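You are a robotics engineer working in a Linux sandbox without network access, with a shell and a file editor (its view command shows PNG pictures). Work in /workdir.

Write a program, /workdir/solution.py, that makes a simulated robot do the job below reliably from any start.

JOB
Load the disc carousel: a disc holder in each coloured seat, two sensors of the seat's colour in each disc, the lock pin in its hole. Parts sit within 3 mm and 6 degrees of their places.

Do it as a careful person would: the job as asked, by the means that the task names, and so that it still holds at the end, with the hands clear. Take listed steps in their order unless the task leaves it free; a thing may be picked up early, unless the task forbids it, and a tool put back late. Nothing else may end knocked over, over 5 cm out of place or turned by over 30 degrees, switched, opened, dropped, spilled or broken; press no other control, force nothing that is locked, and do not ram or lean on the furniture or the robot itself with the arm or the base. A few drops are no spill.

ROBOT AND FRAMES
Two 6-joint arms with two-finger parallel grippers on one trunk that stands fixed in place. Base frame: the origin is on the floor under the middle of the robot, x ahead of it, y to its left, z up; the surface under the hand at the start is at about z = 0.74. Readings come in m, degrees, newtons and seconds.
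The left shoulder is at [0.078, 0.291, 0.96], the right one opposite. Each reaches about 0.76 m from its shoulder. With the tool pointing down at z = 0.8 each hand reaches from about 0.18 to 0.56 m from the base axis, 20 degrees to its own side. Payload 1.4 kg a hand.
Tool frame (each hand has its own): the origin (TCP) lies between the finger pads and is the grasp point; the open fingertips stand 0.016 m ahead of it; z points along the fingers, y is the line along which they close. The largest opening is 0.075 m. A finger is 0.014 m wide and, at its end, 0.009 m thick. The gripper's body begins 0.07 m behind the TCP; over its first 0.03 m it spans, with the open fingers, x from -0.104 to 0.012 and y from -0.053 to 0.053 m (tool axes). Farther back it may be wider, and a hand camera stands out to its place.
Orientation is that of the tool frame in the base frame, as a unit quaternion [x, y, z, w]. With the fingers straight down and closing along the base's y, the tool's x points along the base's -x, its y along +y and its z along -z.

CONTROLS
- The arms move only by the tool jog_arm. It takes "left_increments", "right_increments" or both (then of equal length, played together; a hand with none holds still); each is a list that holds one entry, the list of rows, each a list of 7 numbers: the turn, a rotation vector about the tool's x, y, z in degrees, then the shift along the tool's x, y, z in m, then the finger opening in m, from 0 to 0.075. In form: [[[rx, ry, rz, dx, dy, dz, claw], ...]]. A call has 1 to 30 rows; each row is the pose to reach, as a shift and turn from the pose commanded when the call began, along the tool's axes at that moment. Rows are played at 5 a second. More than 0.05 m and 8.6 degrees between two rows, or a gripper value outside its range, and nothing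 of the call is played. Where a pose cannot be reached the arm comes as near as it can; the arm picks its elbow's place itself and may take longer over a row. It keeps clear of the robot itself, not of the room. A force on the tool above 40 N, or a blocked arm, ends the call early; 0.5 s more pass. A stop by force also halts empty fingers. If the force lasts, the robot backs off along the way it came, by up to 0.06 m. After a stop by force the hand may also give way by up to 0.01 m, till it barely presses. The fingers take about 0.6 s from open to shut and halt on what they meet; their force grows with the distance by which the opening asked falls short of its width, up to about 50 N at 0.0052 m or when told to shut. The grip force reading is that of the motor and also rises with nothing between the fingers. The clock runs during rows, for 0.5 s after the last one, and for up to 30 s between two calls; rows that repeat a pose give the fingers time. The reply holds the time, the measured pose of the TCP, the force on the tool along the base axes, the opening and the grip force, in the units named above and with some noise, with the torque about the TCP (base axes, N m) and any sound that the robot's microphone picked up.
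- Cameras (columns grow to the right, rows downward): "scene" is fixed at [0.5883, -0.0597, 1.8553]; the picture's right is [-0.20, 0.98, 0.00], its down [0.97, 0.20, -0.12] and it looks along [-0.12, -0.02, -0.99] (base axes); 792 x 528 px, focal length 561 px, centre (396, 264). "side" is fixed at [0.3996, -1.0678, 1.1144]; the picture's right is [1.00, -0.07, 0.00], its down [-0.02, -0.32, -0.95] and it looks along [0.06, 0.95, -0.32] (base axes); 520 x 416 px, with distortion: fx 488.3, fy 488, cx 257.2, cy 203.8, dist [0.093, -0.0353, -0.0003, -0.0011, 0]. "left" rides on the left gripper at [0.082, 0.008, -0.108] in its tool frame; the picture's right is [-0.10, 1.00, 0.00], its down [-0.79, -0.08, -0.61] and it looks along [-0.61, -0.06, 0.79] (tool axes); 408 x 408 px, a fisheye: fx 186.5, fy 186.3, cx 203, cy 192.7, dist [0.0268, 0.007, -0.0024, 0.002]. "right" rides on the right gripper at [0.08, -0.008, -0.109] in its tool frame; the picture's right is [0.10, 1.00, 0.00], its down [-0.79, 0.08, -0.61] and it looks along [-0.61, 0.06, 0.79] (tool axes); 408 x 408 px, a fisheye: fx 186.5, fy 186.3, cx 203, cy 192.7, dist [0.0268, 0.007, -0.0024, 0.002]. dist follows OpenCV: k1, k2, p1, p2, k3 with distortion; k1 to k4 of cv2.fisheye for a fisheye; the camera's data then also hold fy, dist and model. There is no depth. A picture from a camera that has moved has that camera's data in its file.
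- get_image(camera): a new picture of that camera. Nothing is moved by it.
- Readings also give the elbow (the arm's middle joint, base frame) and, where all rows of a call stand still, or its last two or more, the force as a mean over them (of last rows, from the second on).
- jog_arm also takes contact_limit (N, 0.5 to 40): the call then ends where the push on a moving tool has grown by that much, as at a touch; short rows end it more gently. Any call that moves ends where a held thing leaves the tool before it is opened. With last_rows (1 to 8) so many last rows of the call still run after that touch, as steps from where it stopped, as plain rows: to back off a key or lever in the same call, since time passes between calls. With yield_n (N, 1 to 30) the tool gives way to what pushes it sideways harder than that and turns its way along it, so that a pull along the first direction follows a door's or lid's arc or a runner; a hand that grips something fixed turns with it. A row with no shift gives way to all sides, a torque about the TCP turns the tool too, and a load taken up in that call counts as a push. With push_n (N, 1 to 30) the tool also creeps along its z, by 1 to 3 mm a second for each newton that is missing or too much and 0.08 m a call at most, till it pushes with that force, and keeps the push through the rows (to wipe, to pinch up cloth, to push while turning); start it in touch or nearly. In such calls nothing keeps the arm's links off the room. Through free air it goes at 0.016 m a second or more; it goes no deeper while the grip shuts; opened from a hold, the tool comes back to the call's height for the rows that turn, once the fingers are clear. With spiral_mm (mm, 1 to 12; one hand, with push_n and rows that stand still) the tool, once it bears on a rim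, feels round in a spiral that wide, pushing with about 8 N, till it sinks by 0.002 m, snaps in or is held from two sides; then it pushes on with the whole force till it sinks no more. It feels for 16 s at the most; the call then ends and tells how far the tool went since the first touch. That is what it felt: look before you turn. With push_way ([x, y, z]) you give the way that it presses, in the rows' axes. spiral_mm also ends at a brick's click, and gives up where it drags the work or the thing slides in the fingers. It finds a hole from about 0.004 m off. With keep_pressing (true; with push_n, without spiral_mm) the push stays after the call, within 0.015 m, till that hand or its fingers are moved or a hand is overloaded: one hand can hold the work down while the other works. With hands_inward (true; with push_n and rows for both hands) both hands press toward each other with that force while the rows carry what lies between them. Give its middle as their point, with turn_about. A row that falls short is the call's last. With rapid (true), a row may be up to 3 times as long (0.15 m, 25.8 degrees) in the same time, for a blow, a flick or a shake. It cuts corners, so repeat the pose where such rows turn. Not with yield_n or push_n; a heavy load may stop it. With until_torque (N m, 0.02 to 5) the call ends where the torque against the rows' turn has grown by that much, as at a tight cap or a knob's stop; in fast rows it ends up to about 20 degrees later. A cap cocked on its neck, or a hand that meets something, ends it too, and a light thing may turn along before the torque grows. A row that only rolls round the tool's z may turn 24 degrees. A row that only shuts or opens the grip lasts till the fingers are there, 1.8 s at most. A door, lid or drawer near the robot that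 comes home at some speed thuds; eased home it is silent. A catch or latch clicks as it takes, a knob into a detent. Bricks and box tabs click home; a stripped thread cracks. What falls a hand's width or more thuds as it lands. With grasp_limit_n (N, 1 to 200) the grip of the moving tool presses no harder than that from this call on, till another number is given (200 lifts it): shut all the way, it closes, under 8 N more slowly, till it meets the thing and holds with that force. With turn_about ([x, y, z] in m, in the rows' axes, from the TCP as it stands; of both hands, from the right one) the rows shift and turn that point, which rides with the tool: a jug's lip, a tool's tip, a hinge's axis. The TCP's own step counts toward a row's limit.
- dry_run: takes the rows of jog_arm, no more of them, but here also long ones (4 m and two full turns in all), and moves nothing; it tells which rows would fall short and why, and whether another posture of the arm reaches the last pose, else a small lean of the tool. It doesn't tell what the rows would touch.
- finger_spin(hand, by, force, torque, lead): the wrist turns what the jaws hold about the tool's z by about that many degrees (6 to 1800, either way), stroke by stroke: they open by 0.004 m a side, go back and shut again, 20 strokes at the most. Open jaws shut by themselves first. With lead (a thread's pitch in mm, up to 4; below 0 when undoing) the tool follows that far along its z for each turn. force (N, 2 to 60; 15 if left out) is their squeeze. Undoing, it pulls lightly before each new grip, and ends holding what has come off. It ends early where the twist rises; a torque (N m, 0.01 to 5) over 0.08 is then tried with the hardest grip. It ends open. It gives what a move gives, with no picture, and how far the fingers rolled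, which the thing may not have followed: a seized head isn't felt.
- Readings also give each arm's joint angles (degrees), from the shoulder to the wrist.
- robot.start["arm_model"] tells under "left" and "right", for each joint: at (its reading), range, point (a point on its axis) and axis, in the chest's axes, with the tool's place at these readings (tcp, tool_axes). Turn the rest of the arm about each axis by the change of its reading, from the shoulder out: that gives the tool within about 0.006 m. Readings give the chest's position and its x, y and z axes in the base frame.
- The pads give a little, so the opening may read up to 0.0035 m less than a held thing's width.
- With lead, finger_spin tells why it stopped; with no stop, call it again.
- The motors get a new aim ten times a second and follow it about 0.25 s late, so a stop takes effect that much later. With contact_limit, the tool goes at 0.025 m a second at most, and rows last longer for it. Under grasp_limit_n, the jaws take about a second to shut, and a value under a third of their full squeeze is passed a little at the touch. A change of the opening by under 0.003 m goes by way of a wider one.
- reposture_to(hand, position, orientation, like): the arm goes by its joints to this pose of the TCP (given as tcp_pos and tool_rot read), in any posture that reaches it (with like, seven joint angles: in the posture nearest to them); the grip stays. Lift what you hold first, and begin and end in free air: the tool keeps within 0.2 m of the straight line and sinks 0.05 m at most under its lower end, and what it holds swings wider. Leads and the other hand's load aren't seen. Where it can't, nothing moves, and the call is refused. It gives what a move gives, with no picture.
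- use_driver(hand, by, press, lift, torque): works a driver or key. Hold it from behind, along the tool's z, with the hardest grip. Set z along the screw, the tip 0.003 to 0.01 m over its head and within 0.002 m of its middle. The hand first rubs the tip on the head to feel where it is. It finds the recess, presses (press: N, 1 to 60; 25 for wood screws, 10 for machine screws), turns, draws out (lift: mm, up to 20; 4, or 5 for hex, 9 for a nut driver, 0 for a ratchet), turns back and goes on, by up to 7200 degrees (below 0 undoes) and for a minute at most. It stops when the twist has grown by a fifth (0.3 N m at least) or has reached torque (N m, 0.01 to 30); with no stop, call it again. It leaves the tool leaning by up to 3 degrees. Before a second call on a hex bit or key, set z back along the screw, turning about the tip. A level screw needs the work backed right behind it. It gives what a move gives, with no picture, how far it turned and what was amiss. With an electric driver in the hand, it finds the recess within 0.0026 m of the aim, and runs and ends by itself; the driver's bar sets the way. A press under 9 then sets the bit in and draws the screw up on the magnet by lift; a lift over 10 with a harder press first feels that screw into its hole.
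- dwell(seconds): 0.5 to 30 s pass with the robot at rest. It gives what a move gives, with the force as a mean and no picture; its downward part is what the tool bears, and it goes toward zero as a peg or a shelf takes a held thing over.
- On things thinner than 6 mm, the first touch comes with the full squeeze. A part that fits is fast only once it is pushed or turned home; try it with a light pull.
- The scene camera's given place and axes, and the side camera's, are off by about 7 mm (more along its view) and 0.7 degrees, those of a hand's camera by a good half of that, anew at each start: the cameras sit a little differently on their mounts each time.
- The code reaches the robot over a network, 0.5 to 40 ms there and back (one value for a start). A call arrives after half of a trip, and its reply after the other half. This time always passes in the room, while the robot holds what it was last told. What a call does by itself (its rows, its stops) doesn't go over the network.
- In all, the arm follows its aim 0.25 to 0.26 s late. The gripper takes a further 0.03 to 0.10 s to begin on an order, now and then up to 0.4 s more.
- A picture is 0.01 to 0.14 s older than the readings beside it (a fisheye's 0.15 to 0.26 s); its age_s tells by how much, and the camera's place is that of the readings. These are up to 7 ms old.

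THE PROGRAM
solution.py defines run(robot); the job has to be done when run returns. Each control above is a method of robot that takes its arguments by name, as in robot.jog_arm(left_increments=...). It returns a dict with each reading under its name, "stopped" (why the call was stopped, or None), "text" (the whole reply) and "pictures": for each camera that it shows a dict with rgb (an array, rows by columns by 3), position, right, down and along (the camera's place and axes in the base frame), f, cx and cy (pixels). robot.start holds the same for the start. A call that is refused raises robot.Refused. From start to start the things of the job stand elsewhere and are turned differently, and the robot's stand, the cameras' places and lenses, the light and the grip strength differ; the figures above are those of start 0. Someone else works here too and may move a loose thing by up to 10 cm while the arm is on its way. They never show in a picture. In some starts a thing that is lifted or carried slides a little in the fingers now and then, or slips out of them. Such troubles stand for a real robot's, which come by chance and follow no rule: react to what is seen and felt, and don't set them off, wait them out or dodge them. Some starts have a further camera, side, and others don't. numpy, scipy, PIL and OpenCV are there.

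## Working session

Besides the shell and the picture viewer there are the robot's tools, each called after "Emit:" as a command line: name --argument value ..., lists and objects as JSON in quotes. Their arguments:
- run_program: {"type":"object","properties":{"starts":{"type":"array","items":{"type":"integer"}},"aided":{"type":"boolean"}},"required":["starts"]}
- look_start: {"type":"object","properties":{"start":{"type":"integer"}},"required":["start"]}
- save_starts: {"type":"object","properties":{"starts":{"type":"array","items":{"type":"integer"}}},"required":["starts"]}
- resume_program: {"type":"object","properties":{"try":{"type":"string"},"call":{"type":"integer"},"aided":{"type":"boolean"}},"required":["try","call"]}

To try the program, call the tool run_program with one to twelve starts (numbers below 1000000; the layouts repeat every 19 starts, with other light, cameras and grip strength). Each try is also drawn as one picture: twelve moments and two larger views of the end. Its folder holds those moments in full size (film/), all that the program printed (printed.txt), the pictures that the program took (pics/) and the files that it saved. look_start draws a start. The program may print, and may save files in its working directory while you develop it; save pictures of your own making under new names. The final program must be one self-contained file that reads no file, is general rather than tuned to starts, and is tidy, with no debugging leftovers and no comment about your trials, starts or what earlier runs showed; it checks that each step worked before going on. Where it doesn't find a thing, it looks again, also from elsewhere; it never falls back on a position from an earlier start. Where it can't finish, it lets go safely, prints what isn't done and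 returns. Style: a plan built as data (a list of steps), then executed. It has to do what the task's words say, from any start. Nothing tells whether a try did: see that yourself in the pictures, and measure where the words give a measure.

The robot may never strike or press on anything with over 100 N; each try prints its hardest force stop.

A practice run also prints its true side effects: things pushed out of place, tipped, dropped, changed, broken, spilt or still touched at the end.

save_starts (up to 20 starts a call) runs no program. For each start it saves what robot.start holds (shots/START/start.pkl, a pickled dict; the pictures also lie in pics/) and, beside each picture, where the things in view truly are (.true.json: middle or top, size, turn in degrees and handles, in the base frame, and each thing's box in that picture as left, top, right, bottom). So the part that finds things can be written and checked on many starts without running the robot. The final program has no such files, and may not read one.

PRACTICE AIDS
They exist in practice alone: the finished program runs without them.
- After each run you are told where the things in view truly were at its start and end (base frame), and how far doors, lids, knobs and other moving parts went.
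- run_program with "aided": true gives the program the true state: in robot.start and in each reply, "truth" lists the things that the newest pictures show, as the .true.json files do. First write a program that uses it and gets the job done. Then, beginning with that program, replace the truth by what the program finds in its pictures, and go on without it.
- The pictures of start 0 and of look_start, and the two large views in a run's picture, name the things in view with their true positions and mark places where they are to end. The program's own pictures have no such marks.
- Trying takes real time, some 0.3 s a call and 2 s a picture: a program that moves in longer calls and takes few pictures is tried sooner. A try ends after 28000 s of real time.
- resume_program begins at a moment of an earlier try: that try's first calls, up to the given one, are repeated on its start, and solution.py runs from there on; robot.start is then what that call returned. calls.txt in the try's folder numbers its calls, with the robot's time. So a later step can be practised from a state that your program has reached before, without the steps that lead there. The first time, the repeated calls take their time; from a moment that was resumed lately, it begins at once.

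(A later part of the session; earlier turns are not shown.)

```bash
cd /workdir; cat src/p4_plan.py
```

```text
# ---------------------------------------------------------------- choosing grasps and ways

HEADINGS = np.arange(24) * 15 * DEG
TILTS = np.array([-40, -32, -24, -16, -8, 0, 8, 16, 22, 28, 33, 37, 41, 45, 50]) * DEG
HOVER, SPARE, DETOUR, ROUGH_COST, DRAG_COST = 35 * MM, 7 * MM, 2.0, 2.0, 7.0
STEEP = -np.cos(56 * DEG)
SEATED_TOP = PLATE_TOP + DISC_HEIGHT

# The tool's frame in the part's, the part's width there, how far the fingers may shut, and how little it is liked.
Grasp = namedtuple("Grasp", "frame width shut cost square")
# How far the fingers may be rolled and turned on a sensor, which they square up as they shut.
Skew = namedtuple("Skew", "turn widening cost")
SKEWS = [Skew(pose(turn(Z, yaw * DEG) @ turn(Y, roll * DEG)), (abs(roll) / 8 + abs(yaw) / 4) * MM,
              3 * bool(roll or yaw) + (abs(roll) + abs(yaw)) / 12)
         for yaw in (0, -16, 16) for roll in (0, -12, 12, -24, 24)]
# One carry: who takes which part, how, and to which frame; the last one ends in the part's place.
Leg = namedtuple("Leg", "arm part grasp skew goal last cost")


def pad_at(height, tilt):
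    """Where the pads are when the tips of tilted fingers are as low as for upright pads at some height."""
    tip, edge = FINGER_ROOM[0, 0] - PAD[2], FINGER_ROOM[0, 1]
    return (height - tip + tip * np.cos(tilt) + edge * abs(np.sin(tilt))) * Z


def square_holds(kind, heading, tilt):
    """Where the pads may take a standing part squarely from a heading: point, width there, and cost."""
    across, (thin, wide), centre = abs(np.sin(heading)), 2 * kind.head.half, pad_at(kind.grip_height, tilt)
    if kind is PIN_KIND:
        return [(centre + up * MM * Z, wide, up / 5) for up in (0, 5)]
    if kind is DISC_KIND:
        short = wide / 2 - DISC.flat if across > 0.999 else 0
        return [(centre - short / 2 * X + up * MM * Z, wide - short, up) for up in (0, 3) if short or across < 0.72]
    if across > 0.999:
        return [(centre + MM * (along * Y + up * Z), thin, (abs(along) + up) / 6)
                for along in (-7, 0, 7) for up in (0, 7)]
    return [(centre + 6 * MM * Z, wide, 1.0)] if across < 0.001 else []


def rough_holds(kind, heading, tilt):
    """Holds askew or off the middle, which only do for carrying a hemmed-in part to a free spot."""
    (ahead, aside, _), holds = turn(Z, heading).T, []
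    alongs, ups = ((-9, 0, 9), (0, 3)) if kind is DISC_KIND else ((-5, 0, 5), (-4, 7 * (kind is SENSOR_KIND)))
    for up in ups:
        span = (kind.bulk if up < 0 else kind.head).points @ aside[:2]
        centre = pad_at(kind.grip_height + up * MM, tilt) + (span.max() + span.min()) / 2 * aside
        centre -= 6 * MM * np.sin(tilt) * ahead * (kind is DISC_KIND)
        holds += [(centre + along * MM * ahead, np.round(np.ptp(span), 3), ROUGH_COST + 2 * (along / alongs[-1]) ** 2)
                  for along in alongs]
    return holds


def standing_grasps(holds, headings):
    square = holds is square_holds
    return {kind: [Grasp(pose(axes, point - axes @ PAD), width, width if square else min(width, 2 * min(kind.head.half)),
                         cost + (tilt / (28 * DEG)) ** 2, square)
                   for heading in headings for tilt, axes in zip(TILTS, pointing(heading, TILTS))
                   for point, width, cost in holds(kind, heading, tilt)] for kind in KINDS}


def stray_grasps(kind):
    """Grasps from all round for a part that doesn't stand, those from above its head first."""
    tilts, grasps = np.arange(36) * 10 * DEG, []
    for heading in HEADINGS[::6 if kind is SENSOR_KIND else 3]:
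        across = turn(Z, heading) @ Y
        span = kind.head.points @ across[:2]
        centre = head_of(kind) + 2 * MM * Z + (span.max() + span.min()) / 2 * across
        grasps += [(axes, centre, np.round(np.ptp(span), 3), 0) for axes in pointing(heading, tilts)]
    for side in (-90 * DEG, 90 * DEG):
        grasps += [(axes, kind.height / 2 * Z, kind.height, 1) for axes in turn(X, side) @ pointing(0, tilts)]
    grasps = [Grasp(pose(axes, centre - axes @ (PAD + back * MM * Z)), width, width, cost + (back / 8) ** 2, True)
              for axes, centre, width, cost in grasps for back in (0, 4, 8, 12)]
    return sorted(grasps, key=lambda grasp: grasp.frame[2, 2])


GRASPS, ROUGH_GRASPS = standing_grasps(square_holds, HEADINGS), standing_grasps(rough_holds, np.arange(48) * 7.5 * DEG)
STRAY_GRASPS = {kind: stray_grasps(kind) for kind in KINDS}


def touches(part):
    """Ways to set a corner of the shut fingertips on top of a part, best into a slot."""
    top, tips = np.r_[part.solid.mean(0)[:2], part.top], finger_points(FINGER_ROOM[:1], 0).reshape(-1, 3)
    points = [(top, 2)] + [(top + 0.65 * part.kind.head.half.max() * way, 3) for way in turn(Z, HEADINGS[::3]) @ X]
    if part.kind is DISC_KIND and part.upright:
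        points += [(moved(part.frame @ slot, np.array([[0, along * MM, SLOT_DEPTH - 2 * MM]]))[0], abs(along) / 10)
                   for slot in SLOTS.values() for along in (-6, 0, 6)]
    return [Grasp(inverse(part.frame) @ pose(axes, point - axes @ tips[(tips @ axes[2]).argmin()]),
                  0.0, 0.0, cost + (tilt / (28 * DEG)) ** 2, False)
            for tilt in np.array([-32, -24, -16, 16, 28, 40]) * DEG for roll in (-15 * DEG, 15 * DEG)
            for axes in pointing(HEADINGS, tilt) @ turn(X, roll) for point, cost in points]


def skewed(grasp, skew):
    """A grasp as it is before the fingers shut."""
    pad = pose(position=moved(grasp.frame, PAD[None])[0])
    allowed = grasp.width < 15 * MM or not skew.cost
    return Grasp(pad @ skew.turn @ inverse(pad) @ grasp.frame, grasp.width + skew.widening, grasp.shut,
                 grasp.cost + skew.cost if allowed else np.inf, grasp.square)


def twins(kind, frame):
    """The frames in which a part looks the same as in the given one."""
    yaws = {DISC_KIND: HEADINGS[:1], SENSOR_KIND: HEADINGS[::12], PIN_KIND: HEADINGS}[kind]
    return frame @ pose(turn(Z, yaws))


def nearest_twin(kind, frame, other):
    frames = twins(kind, frame)
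    return frames[(frames[:, :3, :3] * other[:3, :3]).sum((1, 2)).argmax()]


def narrowness(gaps):
    """The cost of the hand's gaps from things."""
    return np.where(gaps > -2 * MM, shortfall(gaps, 12 * MM, 7 * MM) + shortfall(gaps, 5 * MM, 1.8 * MM), np.inf)


def frames_of(grasps):
    return np.array([grasp.frame for grasp in grasps])


def attitudes_for(part):
    """How a part may be set down on its way: standing if it stands, and else on one of its sides."""
    sides = HEADINGS[::3 if part.kind is DISC_KIND else 6]
    return [np.eye(3)] if part.upright else turn(Y, 90 * DEG) @ turn(Z, sides)


def poor_sight(part, eyes):
    """The cost of seeing a part at a flat angle, or only past the carousel's edge."""
    rays = unit(eyes - part.head)
    passing = part.head + rays / np.maximum(rays[:, 2:], 0.05) * max(SEATED_TOP - part.head[2], 0)
    return shortfall(rays[:, 2], 0.6, 0.3) + 1.5 * (PLATE.gap(passing) < 0) * (part.head[2] < PLATE_TOP)


class Planner:
    """Chooses arm, grasp and way for a part, clear of everything else."""

    def __init__(self, arms, card):
        self.arms, self.card, self.failures = arms, card, []

    def gaps(self, arm, tools, shut, opening, parts):
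        """How far the hand stays from table and card, from things, and from the trunk, at some tool frames."""
        opening, obstacles = min(opening, WIDEST), STATION + [part.obstacle for part in parts]
        points = moved(tools, hand_points(opening, arm.mount))
        return np.array([np.minimum(points[..., 2] + 6 * MM, card_gaps(self.card, points)).min(1),
                         np.minimum(least_gaps(points, obstacles), finger_gaps(tools, shut, opening, obstacles)),
                         arm.chain.trunk_gaps(arm.reach(tools)[0]) - 5 * MM])

    def clearance(self, arm, tool, opening, parts):
        return self.gaps(arm, tool[None], opening, opening, parts).min()

    def costs(self, arm, frames, grasps, parts, exactness=1.0):
        """For each frame of a part and each grasp: the cost of the arm being there.

        A nearly straight arm is unsteady, which matters the more, the more exact it has to be.
        """
        tools = frames[:, None] @ frames_of(grasps)
        joints, margins = arm.reach(tools)
        margins = np.minimum(margins, arm.reach(lifted(tools, exactness * 12 * MM))[1])
        strokes = np.array([(grasp.shut, grasp.width) for grasp in grasps])
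        costs = (shortfall(margins, 10 * DEG, 7 * DEG) + shortfall(joints[..., 2], 42 * DEG, 8 * DEG)
                 + exactness * shortfall(joints[..., 2], 58 * DEG, 30 * DEG))
        costs[(margins < 2 * DEG) | (tools[..., 2, 2] > STEEP)] = np.inf
        for failed in [tool for other, tool in self.failures if other is arm]:
            near = np.linalg.norm((tools - failed)[..., :2, 3], axis=-1) < 30 * MM
            costs += 5 * near * np.exp(-np.linalg.norm((tools - failed)[..., :3, :3], axis=(-2, -1)) / 0.5)
        sight = np.linspace(arm.mount[:3, 3], PAD, 14)[:9]
        screens = [Obstacle(TRUNK, arm.base, TRUNK_TOP - TABLE_HEIGHT), *FURNITURE]
        for shut, width in np.unique(strokes, axis=0):
            chosen = np.isfinite(costs) & (strokes == (shut, width)).all(1)
            if chosen.any():
                gaps = self.gaps(arm, tools[chosen], shut, width + SPARE, parts)
                blindness = shortfall(least_gaps(moved(tools[chosen], sight), screens), 14 * MM, 7 * MM)
                costs[chosen] += narrowness(gaps).sum(0) + np.minimum(blindness, 10)
        return costs

    def take_costs(self, part, grasps, others):
        """For each arm and grasp: the cost of picking a part up."""
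        tools = part.frame @ frames_of(grasps)
        costs = np.array([self.costs(arm, part.frame[None], grasps, others)[0]
                          + poor_sight(part, (tools @ arm.mount)[:, :3, 3]) for arm in self.arms])
        return costs + [grasp.cost for grasp in grasps]

    def takes(self, part, others):
        """Grasps for a part, the square ones first; for each arm and grasp the least cost, and the skew for that."""
        grasps, rough = (GRASPS if part.upright else STRAY_GRASPS)[part.kind], ROUGH_GRASPS[part.kind]
        costs = [self.take_costs(part, grasps, others)]
        if part.kind is SENSOR_KIND and part.upright and costs[0].min() > SKEWS[1].cost:
            costs += [self.take_costs(part, [skewed(grasp, skew) for grasp in grasps], others) for skew in SKEWS[1:]]
        costs, skews = np.min(costs, 0), np.argmin(costs, 0)
        if part.upright and costs.min() > ROUGH_COST + DETOUR:
            grasps, costs = grasps + rough, np.c_[costs, self.take_costs(part, rough, others)]
        return grasps, costs, np.pad(skews, ((0, 0), (0, len(grasps) - skews.shape[1])))

    def room(self, points, obstacles):
        """How far points of the table are from some obstacles, from the card and from the near edge."""
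        gaps = [section.gap(moved(inverse(frame), points)) for section, frame, _ in obstacles]
        return np.min([*gaps, card_gaps(self.card, points * (1, 1, 0)), points[:, 0] - NEAR_EDGE], 0)

    def spots(self, arms, kind, attitude, others):
        """Frames at free places on the table, by place and yaw, in which a part may be set down."""
        grid = box_points((-120, -300, 0), (240, 300, 0), (25, 41, 1))
        gaps = self.room(grid, STATION + [other.obstacle for other in others])
        gaps -= (kind.bulk if attitude[2, 2] > 0.5 else kind.fallen).half.max()
        stretch = np.array([np.linalg.norm((grid - arm.shoulder)[:, :2], axis=1) for arm in arms])
        merit = np.minimum(gaps, 45 * MM) * 3 - np.maximum(np.abs(stretch - 0.36).max(0), 0.06)
        merit[gaps < 10 * MM] = -np.inf
        spots = []
        while len(spots) < 6 and np.isfinite(merit.max()):
            spots.append(grid[merit.argmax()])
            merit[np.linalg.norm(grid - spots[-1], axis=1) < 40 * MM] = -np.inf
        return pose(turn(Z, HEADINGS), np.reshape(spots, (-1, 1, 3))) @ resting(kind, attitude)

    def parkings(self, leg, parts):
        """Frames in which a held part may be set down again, the best first, and last where it was."""
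        spots = np.concatenate([self.spots([leg.arm], leg.part.kind, attitude, parts)
                                for attitude in attitudes_for(leg.part)])
        costs = np.array([self.costs(leg.arm, frames, [leg.grasp], parts)[:, 0] for frames in spots])
        best = [spots[k, costs[k].argmin()] for k in np.argsort(costs.min(1))[:3] if costs[k].min() < np.inf]
        return best + [leg.part.frame]

    def legs(self, part, goal, parts, detour=DETOUR, later=()):
        """Ways to carry a part on: to its goal, or else to a spot from which that is easier.

        For a part that doesn't stand, the goal is to stand on the table.
        The later parts will be on the carousel by the time a part is fetched from its spot.
        """
        kind, others = part.kind, [other for other in parts if other is not part]
        grasps, takes, skews = self.takes(part, others)
        finals = [grasp for grasp in grasps if grasp.square and grasp.frame[2, 2] < STEEP]
        goals = [twins(kind, goal) if part.upright else np.concatenate(self.spots([arm], kind, np.eye(3), others)[:3])
                 for arm in self.arms]
        puts = np.array([self.costs(arm, frames, finals, others, 3.0 if part.upright else 1.0)
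                         for arm, frames in zip(self.arms, goals)])
        direct = takes[:, None, :len(finals)] + puts
        a, g, k = np.unravel_index(direct.argmin(), direct.shape)
        legs = [Leg(self.arms[a], part, grasps[k], SKEWS[skews[a, k]], goals[a][g], part.upright, direct.min())]
        onward = puts.min(1) + [grasp.cost for grasp in finals]
        bounds = takes.min(1)[:, None] + onward.min(1) + detour
        for (a, b), attitude in product(sorted(np.ndindex(2, 2), key=lambda pair: bounds[pair]), attitudes_for(part)):
            if bounds[a, b] >= min(leg.cost for leg in legs):
                break
            tools = resting(kind, attitude) @ frames_of(grasps)
            lowest = moved(tools, hand_points(SPARE, self.arms[a].mount))[..., 2].min(1)
            low = np.where(tools[:, 2, 2] < STEEP, narrowness(lowest + 6 * MM), np.inf)
            firsts, seconds = np.argsort(takes[a] + low)[:16], np.argsort(onward[b] + low[:len(finals)])[:16]
            for frames in self.spots([self.arms[a], self.arms[b]], kind, attitude, others):
                down = self.costs(self.arms[a], frames, [grasps[k] for k in firsts], others)
                up = self.costs(self.arms[b], frames, [grasps[k] for k in seconds], others + list(later))
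                total = takes[a, firsts] + down + (up + onward[b, seconds]).min(1)[:, None] + detour
                y, k = np.unravel_index(total.argmin(), total.shape)
                legs.append(Leg(self.arms[a], part, grasps[firsts[k]], SKEWS[skews[a, firsts[k]]],
                                frames[y], False, total.min()))
        return [leg for leg in legs if np.isfinite(leg.cost)]

    def drags(self, part, parts, detour):
        """Ways to draw a part over the table, also from under the plate, to where it is easier to take."""
        others, grasps, legs = [other for other in parts if other is not part], touches(part), []
        starts, size = self.take_costs(part, grasps, others), part.obstacle.section.half.max()
        tall = part.top > PLATE_BOTTOM
        obstacles = (STATION if tall else FURNITURE) + [other.obstacle for other in others]
        for heading, length in product(HEADINGS, (50 * MM, 85 * MM)):
            path = pose(position=np.linspace(0, length, 6)[:, None] * (turn(Z, heading) @ X))
            gaps = self.room((path @ part.obstacle.frame)[:, :3, 3], obstacles) - size
            if gaps.min() > min(gaps[0] - MM, 5 * MM) and gaps[-1] > 10 * MM:
                end = Part(part.colour, path[-1] @ part.frame)
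                onward = self.takes(Part(part.colour, path[-2] @ part.frame), others)[1].min()
                after = onward + detour + DRAG_COST * (1 + 3 * tall)
                for arm, costs in zip(self.arms, starts):
                    best = np.argsort(costs)[:24]
                    way = self.costs(arm, path @ part.frame, [grasps[k] for k in best], others)
                    costs = costs[best] + way.max(0) - np.minimum(way[0], 99) + after + 10 * length
                    legs.append(Leg(arm, part, grasps[best[costs.argmin()]], SKEWS[0], end.frame, False, costs.min()))
        return [leg for leg in legs if np.isfinite(leg.cost)]
```

```bash
cd /workdir; cat src/p5_job.py
```

```text
# ---------------------------------------------------------------- the job

@dataclass(eq=False)
class Step:
    """Fits one part: at a frame on the carousel, or on the part of an earlier step, so deep."""
    name: str
    colour: str
    holder: str
    frame: np.ndarray
    depth: float


DISC_STEPS = [Step(f"disc holder in the {seat} seat", "black", None, frame, SEAT_DEPTH)
              for seat, frame in SEATS.items()]
SENSOR_STEPS = [Step(f"{seat} sensor in the {slot} slot", seat, f"disc holder in the {seat} seat", frame, SLOT_DEPTH)
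                for seat in ("green", "blue", "purple", "red", "yellow") for slot, frame in SLOTS.items()]
PIN_STEP = Step("lock pin in its hole", "orange", None, LOCK, LOCK_DEPTH)
STEPS = [*DISC_STEPS, *SENSOR_STEPS, PIN_STEP]

# The plan: a method of Job and its arguments. A stage ends with an inspection of the carousel.
PLAN = [("survey",), ("make_room",), ("stage", DISC_STEPS), ("stage", DISC_STEPS + SENSOR_STEPS), ("stage", STEPS)]

# Places to look from: x, y towards the arm's own side, z; turn to that side, tilt; opening.
SURVEY = [((-0.10, 0.08, 0.21), 0, 0, 75), ((-0.09, -0.04, 0.17), 65, 5, 75), ((0.0, 0.0, 0.17), 0, 30, 45),
          ((0.0, 0.10, 0.17), -70, 5, 15), ((0.10, 0.22, 0.17), -85, 15, 75), ((-0.08, 0.36, 0.21), 0, 0, 75)]
TABLE_AREA = np.array([(-0.26, -0.62), (0.32, 0.62)])
PLATE_AREA = np.array([(-0.16, -0.16), (0.16, 0.16)])
TOUR = box_points((-120, -480, 0), (140, 480, 0), (2, 5, 1))

# Leeways of a pose: aside, in height, in angle.
ROUGH, CLOSE, FINE = (1.5 * MM, 2.5 * MM, 1.2 * DEG), (MM, 1.5 * MM, 1.2 * DEG), (0.5 * MM, 1.5 * MM, 1.2 * DEG)
POISE, SHAKE = 3.5 * MM, 3 * MM
# At the most: tries at a hole, carries for a step, rounds of a stage, tours of the table.
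TRIES, LEGS, ROUNDS, TOURS = 8, 12, 2, 2


def nominal(step):
    """The part of a step, at its place on the carousel."""
    holder = [nominal(other).frame for other in STEPS if other.name == step.holder]
    return Part(step.colour, holder[0] @ step.frame if holder else step.frame)


def resting_spread(view, part, aside, up, yaw):
    """The spread of a resting part, less what only its seeming size could tell."""
    sizes = np.array([aside, aside, up])
    blind = unit((part.head - view.frame[:3, 3]) / sizes)
    spread = np.diag([*sizes, 0, 0, 0 if part.kind is PIN_KIND and part.upright else yaw])
    spread[:3, :3] -= np.outer(sizes * blind, blind)
    return np.kron(np.eye(2), part.frame[:3, :3].T) @ spread


def held_spread(held, eye):
    """The spread of a part between the fingers. Only a disc is large enough to show its distance."""
    spread = np.zeros((6, 6))
    if held.kind is DISC_KIND:
        spread = np.diag([2 * MM, MM, 2 * MM, 0.3 * DEG, 2 * DEG, 2 * DEG])
    else:
        spread[:3, 0] = 2 * MM * unit(np.cross(Y, held.head - eye))
    return np.kron(np.eye(2), held.frame[:3, :3].T) @ spread


def rise(view, disc):
    """How much higher than thought a disc on the carousel is, by its size in a close view."""
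    _, fit = fit_part([(view, view.hidden)], disc.colour, disc.frame, [2 * MM] * 3 + [0, 0, DEG], (4, 3, 2, 1.5), True)
    return fit.steps[2]


def squared(frame, grasp, kind):
    """A part's frame in the tool's once the fingers have shut on it: centred and square between them."""
    pad = pose(position=PAD)
    offset = steps_of(inverse(pad) @ frame @ grasp.frame @ pad)
    return pad @ nudge(offset * (1, 0, 1, 0, 1, kind is DISC_KIND)) @ inverse(grasp.frame @ pad)


def swung(frame, width):
    """The frame of a sensor that was taken askew: unless held by its corners, it has swung flat or end on."""
    frames = frame @ pose(turn(Z, np.arange(-90, 90) * DEG))
    return frames[np.abs(frames[:, 1, int(width > 15 * MM)]).argmax()] if width < 24.3 * MM else frame


class Search:
    """Where a held part has to seem to be when it truly is at its hole, after the tries that missed."""

    def __init__(self, doubt):
        draws = np.random.default_rng(0).standard_t(4, (3000, 4))
        self.places = 0.45 * MM * draws[:, :3] + draws[:, 3:] * doubt
        self.odds = np.ones(len(draws))

    def chances(self, aims):
        """The chance that a try at each aim goes in, for each of the places."""
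        apart = np.linalg.norm((self.places - aims[..., None, :])[..., :2], axis=-1)
        return 0.9 / (1 + (apart / (1.1 * MM)) ** 6)

    def aim(self):
        best = self.places[(self.chances(self.places[:600]) @ self.odds).argmax()]
        return np.average(self.places, 0, self.chances(best) * self.odds)

    def missed(self, aim):
        """A try came to rest on the rim at this place."""
        level = np.exp(-((aim[2] + 0.3 * MM - self.places[:, 2]) / MM) ** 2)
        self.odds = self.odds * (1 - self.chances(aim)) * (0.03 + level)


class Job:
    def __init__(self, robot):
        self.robot, self.loose, self.fitted = robot, [], {}
        self.tours, self.carries = TOURS, Counter()
        self.arms = [Arm(robot, side) for side in ("left", "right")]
        self.planner = self.scene_frame = self.floor = None

    @property
    def parts(self):
        return self.loose + list(self.fitted.values())

    def others(self, part):
        return [other for other in self.parts if other is not part]

    def missing(self):
        known = Counter(part.colour for part in self.parts)
        return [colour for colour, sort in SORTS.items() if known[colour] < sort.count]

    def place_of(self, step):
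        return self.fitted[step.holder].frame @ step.frame if step.holder else step.frame

    def park(self, but=None):
        for arm in self.arms:
            if arm is not but:
                arm.park()

    def attempt(self, action, *arguments):
        """Do something that may go wrong; tells whether it worked."""
        try:
            action(*arguments)
        except (Trouble, self.robot.Refused, ValueError, cv2.error) as trouble:
            print(trouble)
            return False
        return True

    # ---- looking

    def scene_picture(self):
        self.park()
        return self.robot.get_image(camera="scene")["pictures"]["scene"]

    def scene_view(self):
        view = View(self.scene_picture(), self.scene_frame)
        view.hidden |= view.cover([solid for arm in self.arms for solid in arm.solids()])
        return view

    def look(self, arm):
        return arm.look(self.fitted.values())

    def looks_at(self, place, beyond=0.0):
        """Views of a place from above, from three sides. From beyond it, the fingers hide less of its surroundings."""
        arm = min(self.arms, key=lambda arm: np.linalg.norm((arm.shoulder - place)[:2]))
        ahead = unit((place - arm.shoulder) * (1, 1, 0))
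        self.park(but=arm)
        for side in (0, 1, -1):
            for back in (0, 0.04, 0.08, 0.12):
                position = place * (1, 1, 0) + (beyond - back) * ahead + 0.07 * side * np.cross(ahead, Z) + 0.165 * Z
                tool = arm.station(position, 45 * DEG * side)
                if self.planner.clearance(arm, tool, WIDEST, self.parts) > 5 * MM:
                    arm.travel(tool)
                    yield self.look(arm)
                    break

    def survey(self):
        """Find the carousel, calibrate both arms on it, and find the parts."""
        view, carousel = next(filter(None, (locate_carousel(self.scene_picture()) for _ in range(3))), (None, None))
        if view is None:
            raise Trouble("the carousel isn't in sight")
        for arm in self.arms:
            arm.model.carousel = carousel
        self.scene_frame = view.frame
        scene = self.scene_view()
        self.planner, self.floor = Planner(self.arms, find_card(scene)), find_floor(scene)
        self.take_stock(scene, (0, 0), 1.0)
        for arm in self.arms:
            views, widths = [], []
            for (x, y, z), turned, tilt, opening in SURVEY:
                arm.opening = opening * MM
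                arm.travel(arm.station(np.array([x, y * arm.outward, z]), turned * arm.outward * DEG, tilt * DEG))
                views.append(self.look(arm))
                widths.append(arm.width)
            arm.find_fingers(views, widths)
            arm.park()
            for view in views:
                self.take_stock(view, view.frame[:2, 3], 0.25)

    def carousel_cover(self, view):
        return view.cover([PLATE.prism(PLATE_BOTTOM, RING_TOP), *(part.solid for part in self.fitted.values())])

    def lookalikes(self, view, colour):
        """A mask of the seats and the floor, as far as they might pass for parts of a colour."""
        rings = [solid for seat in SEATS if similar(colour, seat) for solid in ring_solids(seat)]
        hub = [HUB.prism(PLATE_TOP, RING_TOP)] * (colour == "black")
        return view.cover(rings + hub + self.floor * similar(colour, "yellow"))

    def take_stock(self, view, centre, half):
        """Bring the standing parts up to date with what a view shows of a square of the table."""
        low, high = np.clip([np.subtract(centre, half), np.add(centre, half)], *TABLE_AREA)
        fallen = [part for part in self.loose if not (part.upright and part.on_table)]
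        hidden = view.hidden | self.carousel_cover(view) | view.cover([part.solid for part in fallen])
        table = table_colour(view, hidden)
        self.loose = [part for part in self.loose
                      if np.abs(part.frame[:2, 3] - centre).max() > half or not vanished(view, hidden, table, part)]
        found = [part for colour in SORTS
                 for part in find_parts(view, hidden | self.lookalikes(view, colour), table, colour, low, high)]
        for new in sorted(found, key=lambda part: -part.match):
            if new.match < 0.55:
                break
            old = min(filter(new.may_be, self.loose), key=new.distance, default=None)
            if old is None:
                self.loose.append(new)
            elif old not in fallen and old.view is not view and new.merit > 0.8 * old.merit:
                old.frame = nearest_twin(new.kind, new.frame, old.frame)
                old.colour, old.error, old.match, old.view = new.colour, new.error, new.match, view

    def recognise(self, views, step):
        """Enter the part of a step as fitted if some views together show it in its place."""
        place, small = self.place_of(step), [part.solid for part in self.parts if part.kind is not DISC_KIND]
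        sights = [(view, view.hidden | view.cover(small)) for view in views]
        frame, fit = fit_part(sights, step.colour, place, [2 * MM] * 3 + [3 * DEG] * 3, (5, 3, 2, 1.5), True)
        turned = fit.steps[3:5] if step is PIN_STEP else fit.steps[3:]
        if fit.share > 0.6 and np.linalg.norm(fit.steps[:3]) < 2.2 * MM and np.linalg.norm(turned) < 4 * DEG:
            self.fitted[step.name] = Part(step.colour, levelled(frame, place))
        return step.name in self.fitted

    def strays(self, views, place, half, colour):
        """What views of a square show of unknown parts of a colour, low on the table or high on the plate."""
        known = [part.solid for part in self.parts if colour == "black" or part.kind is not DISC_KIND]
        obstacles = STATION + [part.obstacle for part in self.parts]
        for heights, area in (((3 * MM, PLATE_TOP), TABLE_AREA), ((PLATE_TOP, 0.1), PLATE_AREA)):
            (low, high), sights = np.clip([place[:2] - half, place[:2] + half], *area), []
            if len(views) < 2 or (high - low).min() < 0.02:
                continue
            for view in views:
                carousel = self.carousel_cover(view)
                hidden = view.hidden | view.cover(known) | self.lookalikes(view, colour)
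                hidden |= carousel * (area is TABLE_AREA)
                sights.append((view, hidden, table_colour(view, view.hidden | carousel)))
            for head in find_blobs(sights, colour, low, high, heights):
                if card_gaps(self.planner.card, head[None] * (1, 1, 0)) > 0:
                    yield examine_stray(sights, colour, head, obstacles)

    def hunt(self, place, colours, step=None):
        """Look for parts of some colours round a place, unless a step is done after all; look twice where in doubt."""
        def best(*arguments):
            return max(self.strays(*arguments), key=lambda part: part.match, default=Part(colour, np.eye(4)))

        views = list(self.looks_at(place, 0.04))
        if step and views and self.recognise(views, step):
            return
        for colour in colours:
            part = best(views, place, 0.2, colour)
            if 0.2 < part.match < 0.8:
                part = best(views + list(self.looks_at(part.head)), part.head, 0.04, colour)
            if part.match > 0.38:
                self.loose.append(part)

    def seek(self):
        """Look for missing parts with the scene camera, and then all over the table."""
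        if self.missing():
            self.take_stock(self.scene_view(), (0, 0), 1.0)
        if self.missing() and self.tours:
            for place in sorted(TOUR, key=np.linalg.norm):
                self.attempt(self.hunt, place, self.missing())
                if not self.missing():
                    return
            self.tours -= 1

    def refit(self, view, part, spread, hidden, seated=False, reaches=(5, 3, 2, 1.5)):
        """Fit a part's frame anew to a view."""
        frame, fit = fit_part([(view, hidden)], part.colour, part.frame, spread, reaches, seated)
        if fit.matched >= 8:
            part.frame = frame
        return fit

    def confirm(self, view, part, aside, yaw, extra=(), least=0):
        """Fit a resting part to a view, past whatever stands before it; tells whether the view agrees."""
        eye = view.frame[:3, 3]
        nearer = [other for other in self.others(part) if other.head[2] > part.head[2] - 15 * MM
                  and np.linalg.norm(other.head - eye) < np.linalg.norm(part.head - eye)]
        hidden = view.hidden | view.cover([other.solid for other in [*nearer, *extra]])
        on_plate = part.head[2] > PLATE_TOP
        if not on_plate:
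            hidden |= self.carousel_cover(view)
        up = aside / 1000 if on_plate else (0.7 if view.located else 1.5) * MM
        fit = self.refit(view, part, resting_spread(view, part, aside, up, yaw), hidden, on_plate)
        return fit.matched >= max(0.45 * fit.seen - 6, least)

    def sits(self, view, part, place):
        """Whether a view shows a part in its place on the carousel."""
        seen = self.confirm(view, part, 2 * MM, 3 * DEG, least=8)
        offset = steps_of(inverse(place) @ nearest_twin(part.kind, part.frame, place))
        leeway = {DISC_KIND: 3.5 * DEG, SENSOR_KIND: 5 * DEG, PIN_KIND: np.inf}[part.kind]
        return seen and np.linalg.norm(offset[:3]) < 2.8 * MM and abs(offset[5]) < leeway

    def shows(self, view, step):
        """Whether a view shows the part of a step in its place."""
        part = self.fitted[step.name]
        frame, sits = part.frame, self.sits(view, part, self.place_of(step))
        part.frame = frame
        return sits

    def inspect(self):
        """Strike off the fitted parts that no view shows in their places any more."""
        doubted = [step for step in STEPS if step.name in self.fitted]
        for step in doubted:
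            for view in self.looks_at(nominal(step).head) if step in doubted else ():
                doubted = [other for other in doubted if not self.shows(view, other)]
                if step not in doubted:
                    break
        for step in STEPS:
            if step in doubted or step.holder not in (None, *self.fitted):
                self.fitted.pop(step.name, None)
        if doubted:
            raise Trouble("no longer in place: " + "; ".join(step.name for step in doubted))

    def sight(self, arm, holder=None):
        """Look, and fit the held part and the disc that it goes into; tells whether the part was found."""
        view = self.look(arm)
        if not arm.holding:
            raise Trouble("the part has slipped out of the fingers")
        part, slid = [Part(arm.held.colour, arm.tool @ arm.held.frame) for _ in range(2)]
        hidden = view.hidden if part.kind is DISC_KIND else view.border
        spread = held_spread(arm.held, arm.mount[:3, 3])
        fit = self.refit(view, part, spread, hidden)
        if fit.share < 0.7:
            wider = self.refit(view, slid, 2 * spread, hidden, reaches=(14, 10, 7, 5, 3, 2, 1.5))
            if wider.share > max(fit.share + 0.15, 0.55):
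                part, fit = slid, wider
        arm.held.frame = inverse(arm.tool) @ part.frame
        if holder and not self.confirm(view, holder, 0.4 * MM, DEG, [part]):
            raise Trouble("the disc holder isn't in its seat")
        return fit.share > (0.35 if part.kind is DISC_KIND else 0.15)

    # ---- handling

    def opening(self, arm, tool, width, others):
        """The opening that leaves as much room outside the fingers as inside."""
        spares = np.array([5, 7, 10, 13, 16]) * MM
        gaps = [self.planner.clearance(arm, tool, width + spare, others) for spare in spares]
        return min(width + spares[np.minimum(spares / 2, gaps).argmax()], WIDEST)

    def verify(self, view, part):
        """Fit a loose part to a view, or strike it off."""
        if not (part in self.loose and self.confirm(view, part, 2.5 * MM, 4 * DEG)):
            self.loose = [other for other in self.loose if other is not part]
            raise Trouble("the part isn't where it was")

    def approach(self, arm, part, grasp):
        """Bring the fingers just over a part, after a look at it and at what stands near it."""
        def cost():
            return self.planner.costs(arm, part.frame[None], [grasp], self.others(part)).item()

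        colour, planned = part.colour, cost()
        arm.opening = self.opening(arm, part.frame @ grasp.frame, grasp.width, self.others(part)) * bool(grasp.width)
        arm.travel(arm.within_reach(backed(part.frame @ grasp.frame, HOVER + 15 * MM), 20 * MM))
        view = self.look(arm)
        self.take_stock(view, part.frame[:2, 3], 0.14)
        self.verify(view, part)
        if part.colour != colour or cost() > 1.3 * planned + 2:
            raise Trouble("the part stands otherwise than planned")
        above = max(part.top - moved(part.frame @ grasp.frame, PAD[None])[0, 2], 0) + 13 * MM
        arm.line(arm.within_reach(backed(part.frame @ grasp.frame, above)))
        self.verify(self.look(arm), part)
        arm.settle(arm.within_reach(backed(part.frame @ grasp.frame, above)), ROUGH)

    def take(self, leg):
        """Shut the fingers on a part."""
        arm, part, grasp = leg.arm, leg.part, skewed(leg.grasp, leg.skew)
        self.approach(arm, part, grasp)
        arm.line(part.frame @ grasp.frame, 5 * MM)
        arm.settle(part.frame @ grasp.frame, CLOSE)
        self.verify(self.look(arm), part)
        if arm.miss(part.frame @ grasp.frame)[2] > 5 * MM:
            raise Trouble("the hand doesn't get down to the part")
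        held = inverse(arm.tool) @ part.frame
        arm.grip(0)
        self.loose.remove(part)
        if not (leg.grasp.width - 5 * MM if grasp.square else 4 * MM) < arm.width < leg.grasp.width + 2.5 * MM:
            arm.grip(grasp.width + SPARE)
            raise Trouble("the fingers missed the part")
        arm.held = Part(part.colour, squared(held, leg.grasp, part.kind))
        if part.kind is SENSOR_KIND and not grasp.square:
            arm.held.frame = swung(arm.held.frame, arm.width)

    def drag(self, leg):
        """Draw a part along with the shut fingertips pressed on it; it is left to be looked for anew."""
        arm, part, shift = leg.arm, leg.part, (leg.goal - leg.part.frame)[:3, 3]
        self.approach(arm, part, leg.grasp)
        self.loose.remove(part)
        self.planner.failures.append((arm, arm.bound_for))
        pressed = lifted(part.frame @ leg.grasp.frame, -10 * MM)
        arm.line(pressed, 4 * MM)
        shifts = np.linspace(0, shift, round(np.linalg.norm(shift) / (5 * MM)))
        arm.follow(arm.reach(pose(position=shifts) @ pressed)[0])
        arm.line(arm.within_reach(lifted(arm.tool, HOVER)))

    def lift(self, arm):
        """Raise a held part. Near the carousel it is first drawn away from the overhanging plate."""
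        start, corners = arm.tool, moved(arm.tool, arm.held.solid)
        away, gap = unit(corners.mean(0) * (1, 1, 0)), PLATE.gap(corners).min()
        for room in (12 * MM, 22 * MM):
            foot, height = start, HOVER
            if gap < room and corners[:, 2].min() < PLATE_BOTTOM / 2:
                foot, height = pose(position=5 * MM * Z + (room - gap) * away) @ start, HOVER + 15 * MM
                arm.line(foot, 4 * MM)
            top = arm.within_reach(lifted(foot, height))
            arm.line(top)
            if arm.miss(top)[2] > -19 * MM:
                return
        raise Trouble("the part is caught")

    def push(self, arm, height):
        """Press a held part down for as long as it sinks, and shake it where it stops short of its height zero."""
        shake = 0.0
        for _ in range(8):
            before = height()
            arm.press(np.clip(before + 4 * MM, 2 * MM, 9 * MM), shake)
            stuck = before - height() < 1.5 * MM
            if height() < MM or stuck and shake:
                return
            shake = SHAKE if stuck else 0.0

    def insert(self, arm, goal, depth, holder):
        """Bring a held part home in a place of some depth; the goal is in the holder's frame, if any."""
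        def tool(height, aim=np.zeros(3)):
            return pose(position=aim + height * Z) @ (holder.frame @ goal if holder else goal) @ inverse(held.frame)

        def offset():
            return arm.miss(tool(0), held.frame[:3, 3])

        def sight():
            if not self.sight(arm, holder):
                raise Trouble("the part has turned in the fingers")

        held = arm.held
        arm.travel(arm.within_reach(tool(depth + 22 * MM), 10 * MM))
        sight()
        arm.line(tool(depth + 6 * MM), 5 * MM)
        sight()
        ray = arm.tool[:3, :3] @ unit(held.head - arm.mount[:3, 3])
        search = Search(ray * (0.5 if held.kind is DISC_KIND else 1.5) * MM)
        for _ in range(TRIES):
            foot, aim = held.frame[:3, 3], search.aim()
            arm.settle(tool(depth, aim), FINE if depth > SEAT_DEPTH else CLOSE, foot, POISE)
            arm.dip((offset() - aim)[2] - depth + 3.5 * MM, foot)
            touched = offset() - depth * Z
            self.push(arm, lambda: offset()[2])
            self.sight(arm, holder)
            height = offset()[2]
            tips = moved(inverse(held.frame), finger_points(FINGER_ROOM, arm.width))[..., 2].min()
            home = min(depth - 3.5 * MM + np.clip(depth - tips, 0, 1.5 * MM), max(4.5 * MM, depth / 3))
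            if height < home + max(aim[2], 0):
                return
            if height > depth - 5 * MM:
                search.missed(np.r_[touched[:2], height - depth])
            arm.line(lifted(arm.tool, max(depth + aim[2] - height, 0) + POISE), 4 * MM)
        raise Trouble("the part doesn't go in")

    def release(self, arm, width, place):
        """Let go of a part that rests in a place, and draw back."""
        part = Part(arm.held.colour, levelled(arm.tool @ arm.held.frame, place))
        arm.grip(self.opening(arm, arm.tool, width, self.parts))
        arm.held = None
        arm.line(arm.within_reach(lifted(arm.tool, HOVER)))
        return part

    def set_down(self, leg, place):
        """Set a held part on the table. One that lies there is left to be looked for anew."""
        def tool(height):
            return lifted(place, height) @ inverse(arm.held.frame)

        arm = leg.arm
        place = levelled(place @ leg.grasp.frame @ arm.held.frame, place)
        arm.travel(arm.within_reach(tool(25 * MM), 10 * MM))
        self.sight(arm)
        arm.line(tool(8 * MM), 5 * MM)
        self.sight(arm)
        arm.settle(tool(5 * MM), ROUGH, arm.held.frame[:3, 3])
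        arm.line(tool(-3.5 * MM), 4 * MM)
        self.sight(arm)
        part = self.release(arm, leg.grasp.width, place)
        if part.upright and self.confirm(self.look(arm), part, 2 * MM, 3 * DEG):
            self.loose.append(part)

    def carry(self, leg, step):
        """Carry a part one leg on."""
        arm = leg.arm
        self.park(but=arm)
        if not leg.grasp.width:
            return self.drag(leg)
        self.take(leg)
        self.lift(arm)
        if not leg.last:
            return self.set_down(leg, leg.goal)
        holder = self.fitted.get(step.holder)
        self.insert(arm, inverse(holder.frame) @ leg.goal if holder else leg.goal, step.depth, holder)
        part = self.release(arm, leg.grasp.width, leg.goal)
        view = self.look(arm)
        if not self.sits(view, part, self.place_of(step)) or part.kind is DISC_KIND and rise(view, part) > 1.7 * MM:
            raise Trouble("the part doesn't sit in its place")
        self.fitted[step.name] = part

    def let_go(self, arm):
        """Lower a held part on whatever is under it, and open the fingers."""
        tools = lifted(arm.tool, -np.arange(0, 0.3, 2 * MM)[:, None])
        corners = moved(tools, arm.held.solid)
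        gaps = np.min([*self.planner.gaps(arm, tools, arm.width, arm.width, self.parts), corners[..., 2].min(1),
                       least_gaps(corners, STATION + [part.obstacle for part in self.parts])], 0)
        self.attempt(arm.line, tools[np.argmax(gaps < 2 * MM)], 4 * MM)
        arm.grip(arm.width + 2 * SPARE)

    def transfer(self, leg, step=None):
        """Carry a part. If that goes wrong, empty the hand safely and find out where the part is."""
        arm, count = leg.arm, len(self.parts)
        if not self.attempt(self.carry, leg, step) and (arm.holding or not arm.held):
            self.planner.failures.append((arm, arm.bound_for))
        for place in self.planner.parkings(leg, self.parts) if arm.holding else ():
            if arm.holding:
                self.attempt(self.set_down, leg, place)
        if arm.holding:
            self.attempt(self.let_go, arm)
        arm.held = None
        if len(self.parts) < count:
            self.attempt(self.hunt, arm.tool[:3, 3], [leg.part.colour], step if leg.last else None)
        self.attempt(self.seek)

    # ---- the plan's actions

    def make_room(self):
        """Move parts away that the loaded carousel would shut in."""
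        self.attempt(self.seek)
        loaded = [nominal(step) for step in DISC_STEPS + SENSOR_STEPS]
        for part in [part for part in self.loose if part.kind is not DISC_KIND]:
            now, then = [self.planner.takes(part, self.others(part) + more)[1].min() for more in ([], loaded)]
            if then > now + 3 and part in self.loose:
                goal = next(nominal(step).frame for step in STEPS if step.colour == part.colour)
                legs = [leg for leg in self.planner.legs(part, goal, self.parts, -99, loaded) if not leg.last]
                if legs:
                    self.transfer(min(legs, key=lambda leg: leg.cost))

    def fit(self, step):
        """Fit one part, in as many legs as it takes; a part that fell on something goes first."""
        while step.name not in self.fitted and step.holder in (None, *self.fitted) and self.carries[step.name] < LEGS:
            self.carries[step.name] += 1
            parts = [part for part in self.loose if part.colour == step.colour]
            detour = DETOUR * self.carries[step.name]
            legs = [leg for part in parts for leg in self.planner.legs(part, self.place_of(step), self.parts, detour)]
            if min([leg.cost for leg in legs], default=np.inf) > DRAG_COST + detour + 2:
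                legs += [leg for part in parts if part.on_table for leg in self.planner.drags(part, self.parts, detour)]
            if not legs:
                return
            self.transfer(min(legs, key=lambda leg: (leg.part.on_table, leg.cost)), step)

    def stage(self, steps):
        """Go through some steps until an inspection finds them all done; parts left over get a closer look."""
        for _ in range(ROUNDS):
            self.tours = max(self.tours, 1)
            for step in steps:
                self.fit(step)
            if self.attempt(self.inspect) and all(step.name in self.fitted for step in steps):
                return
            wanted = [step.colour for step in steps if step.name not in self.fitted]
            for part in [part for part in self.loose if part.colour in wanted]:
                self.loose.remove(part)
                self.attempt(self.hunt, part.head, [part.colour])
            self.attempt(self.seek)


def run(robot):
    job = Job(robot)
    for action, *arguments in PLAN:
        if not job.attempt(getattr(job, action), *arguments):
            break
    for arm in job.arms:
        job.attempt(arm.park)
    undone = [step.name for step in STEPS if step.name not in job.fitted]
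    print("Not done: " + "; ".join(undone) if undone else "The carousel is loaded and locked.")
```

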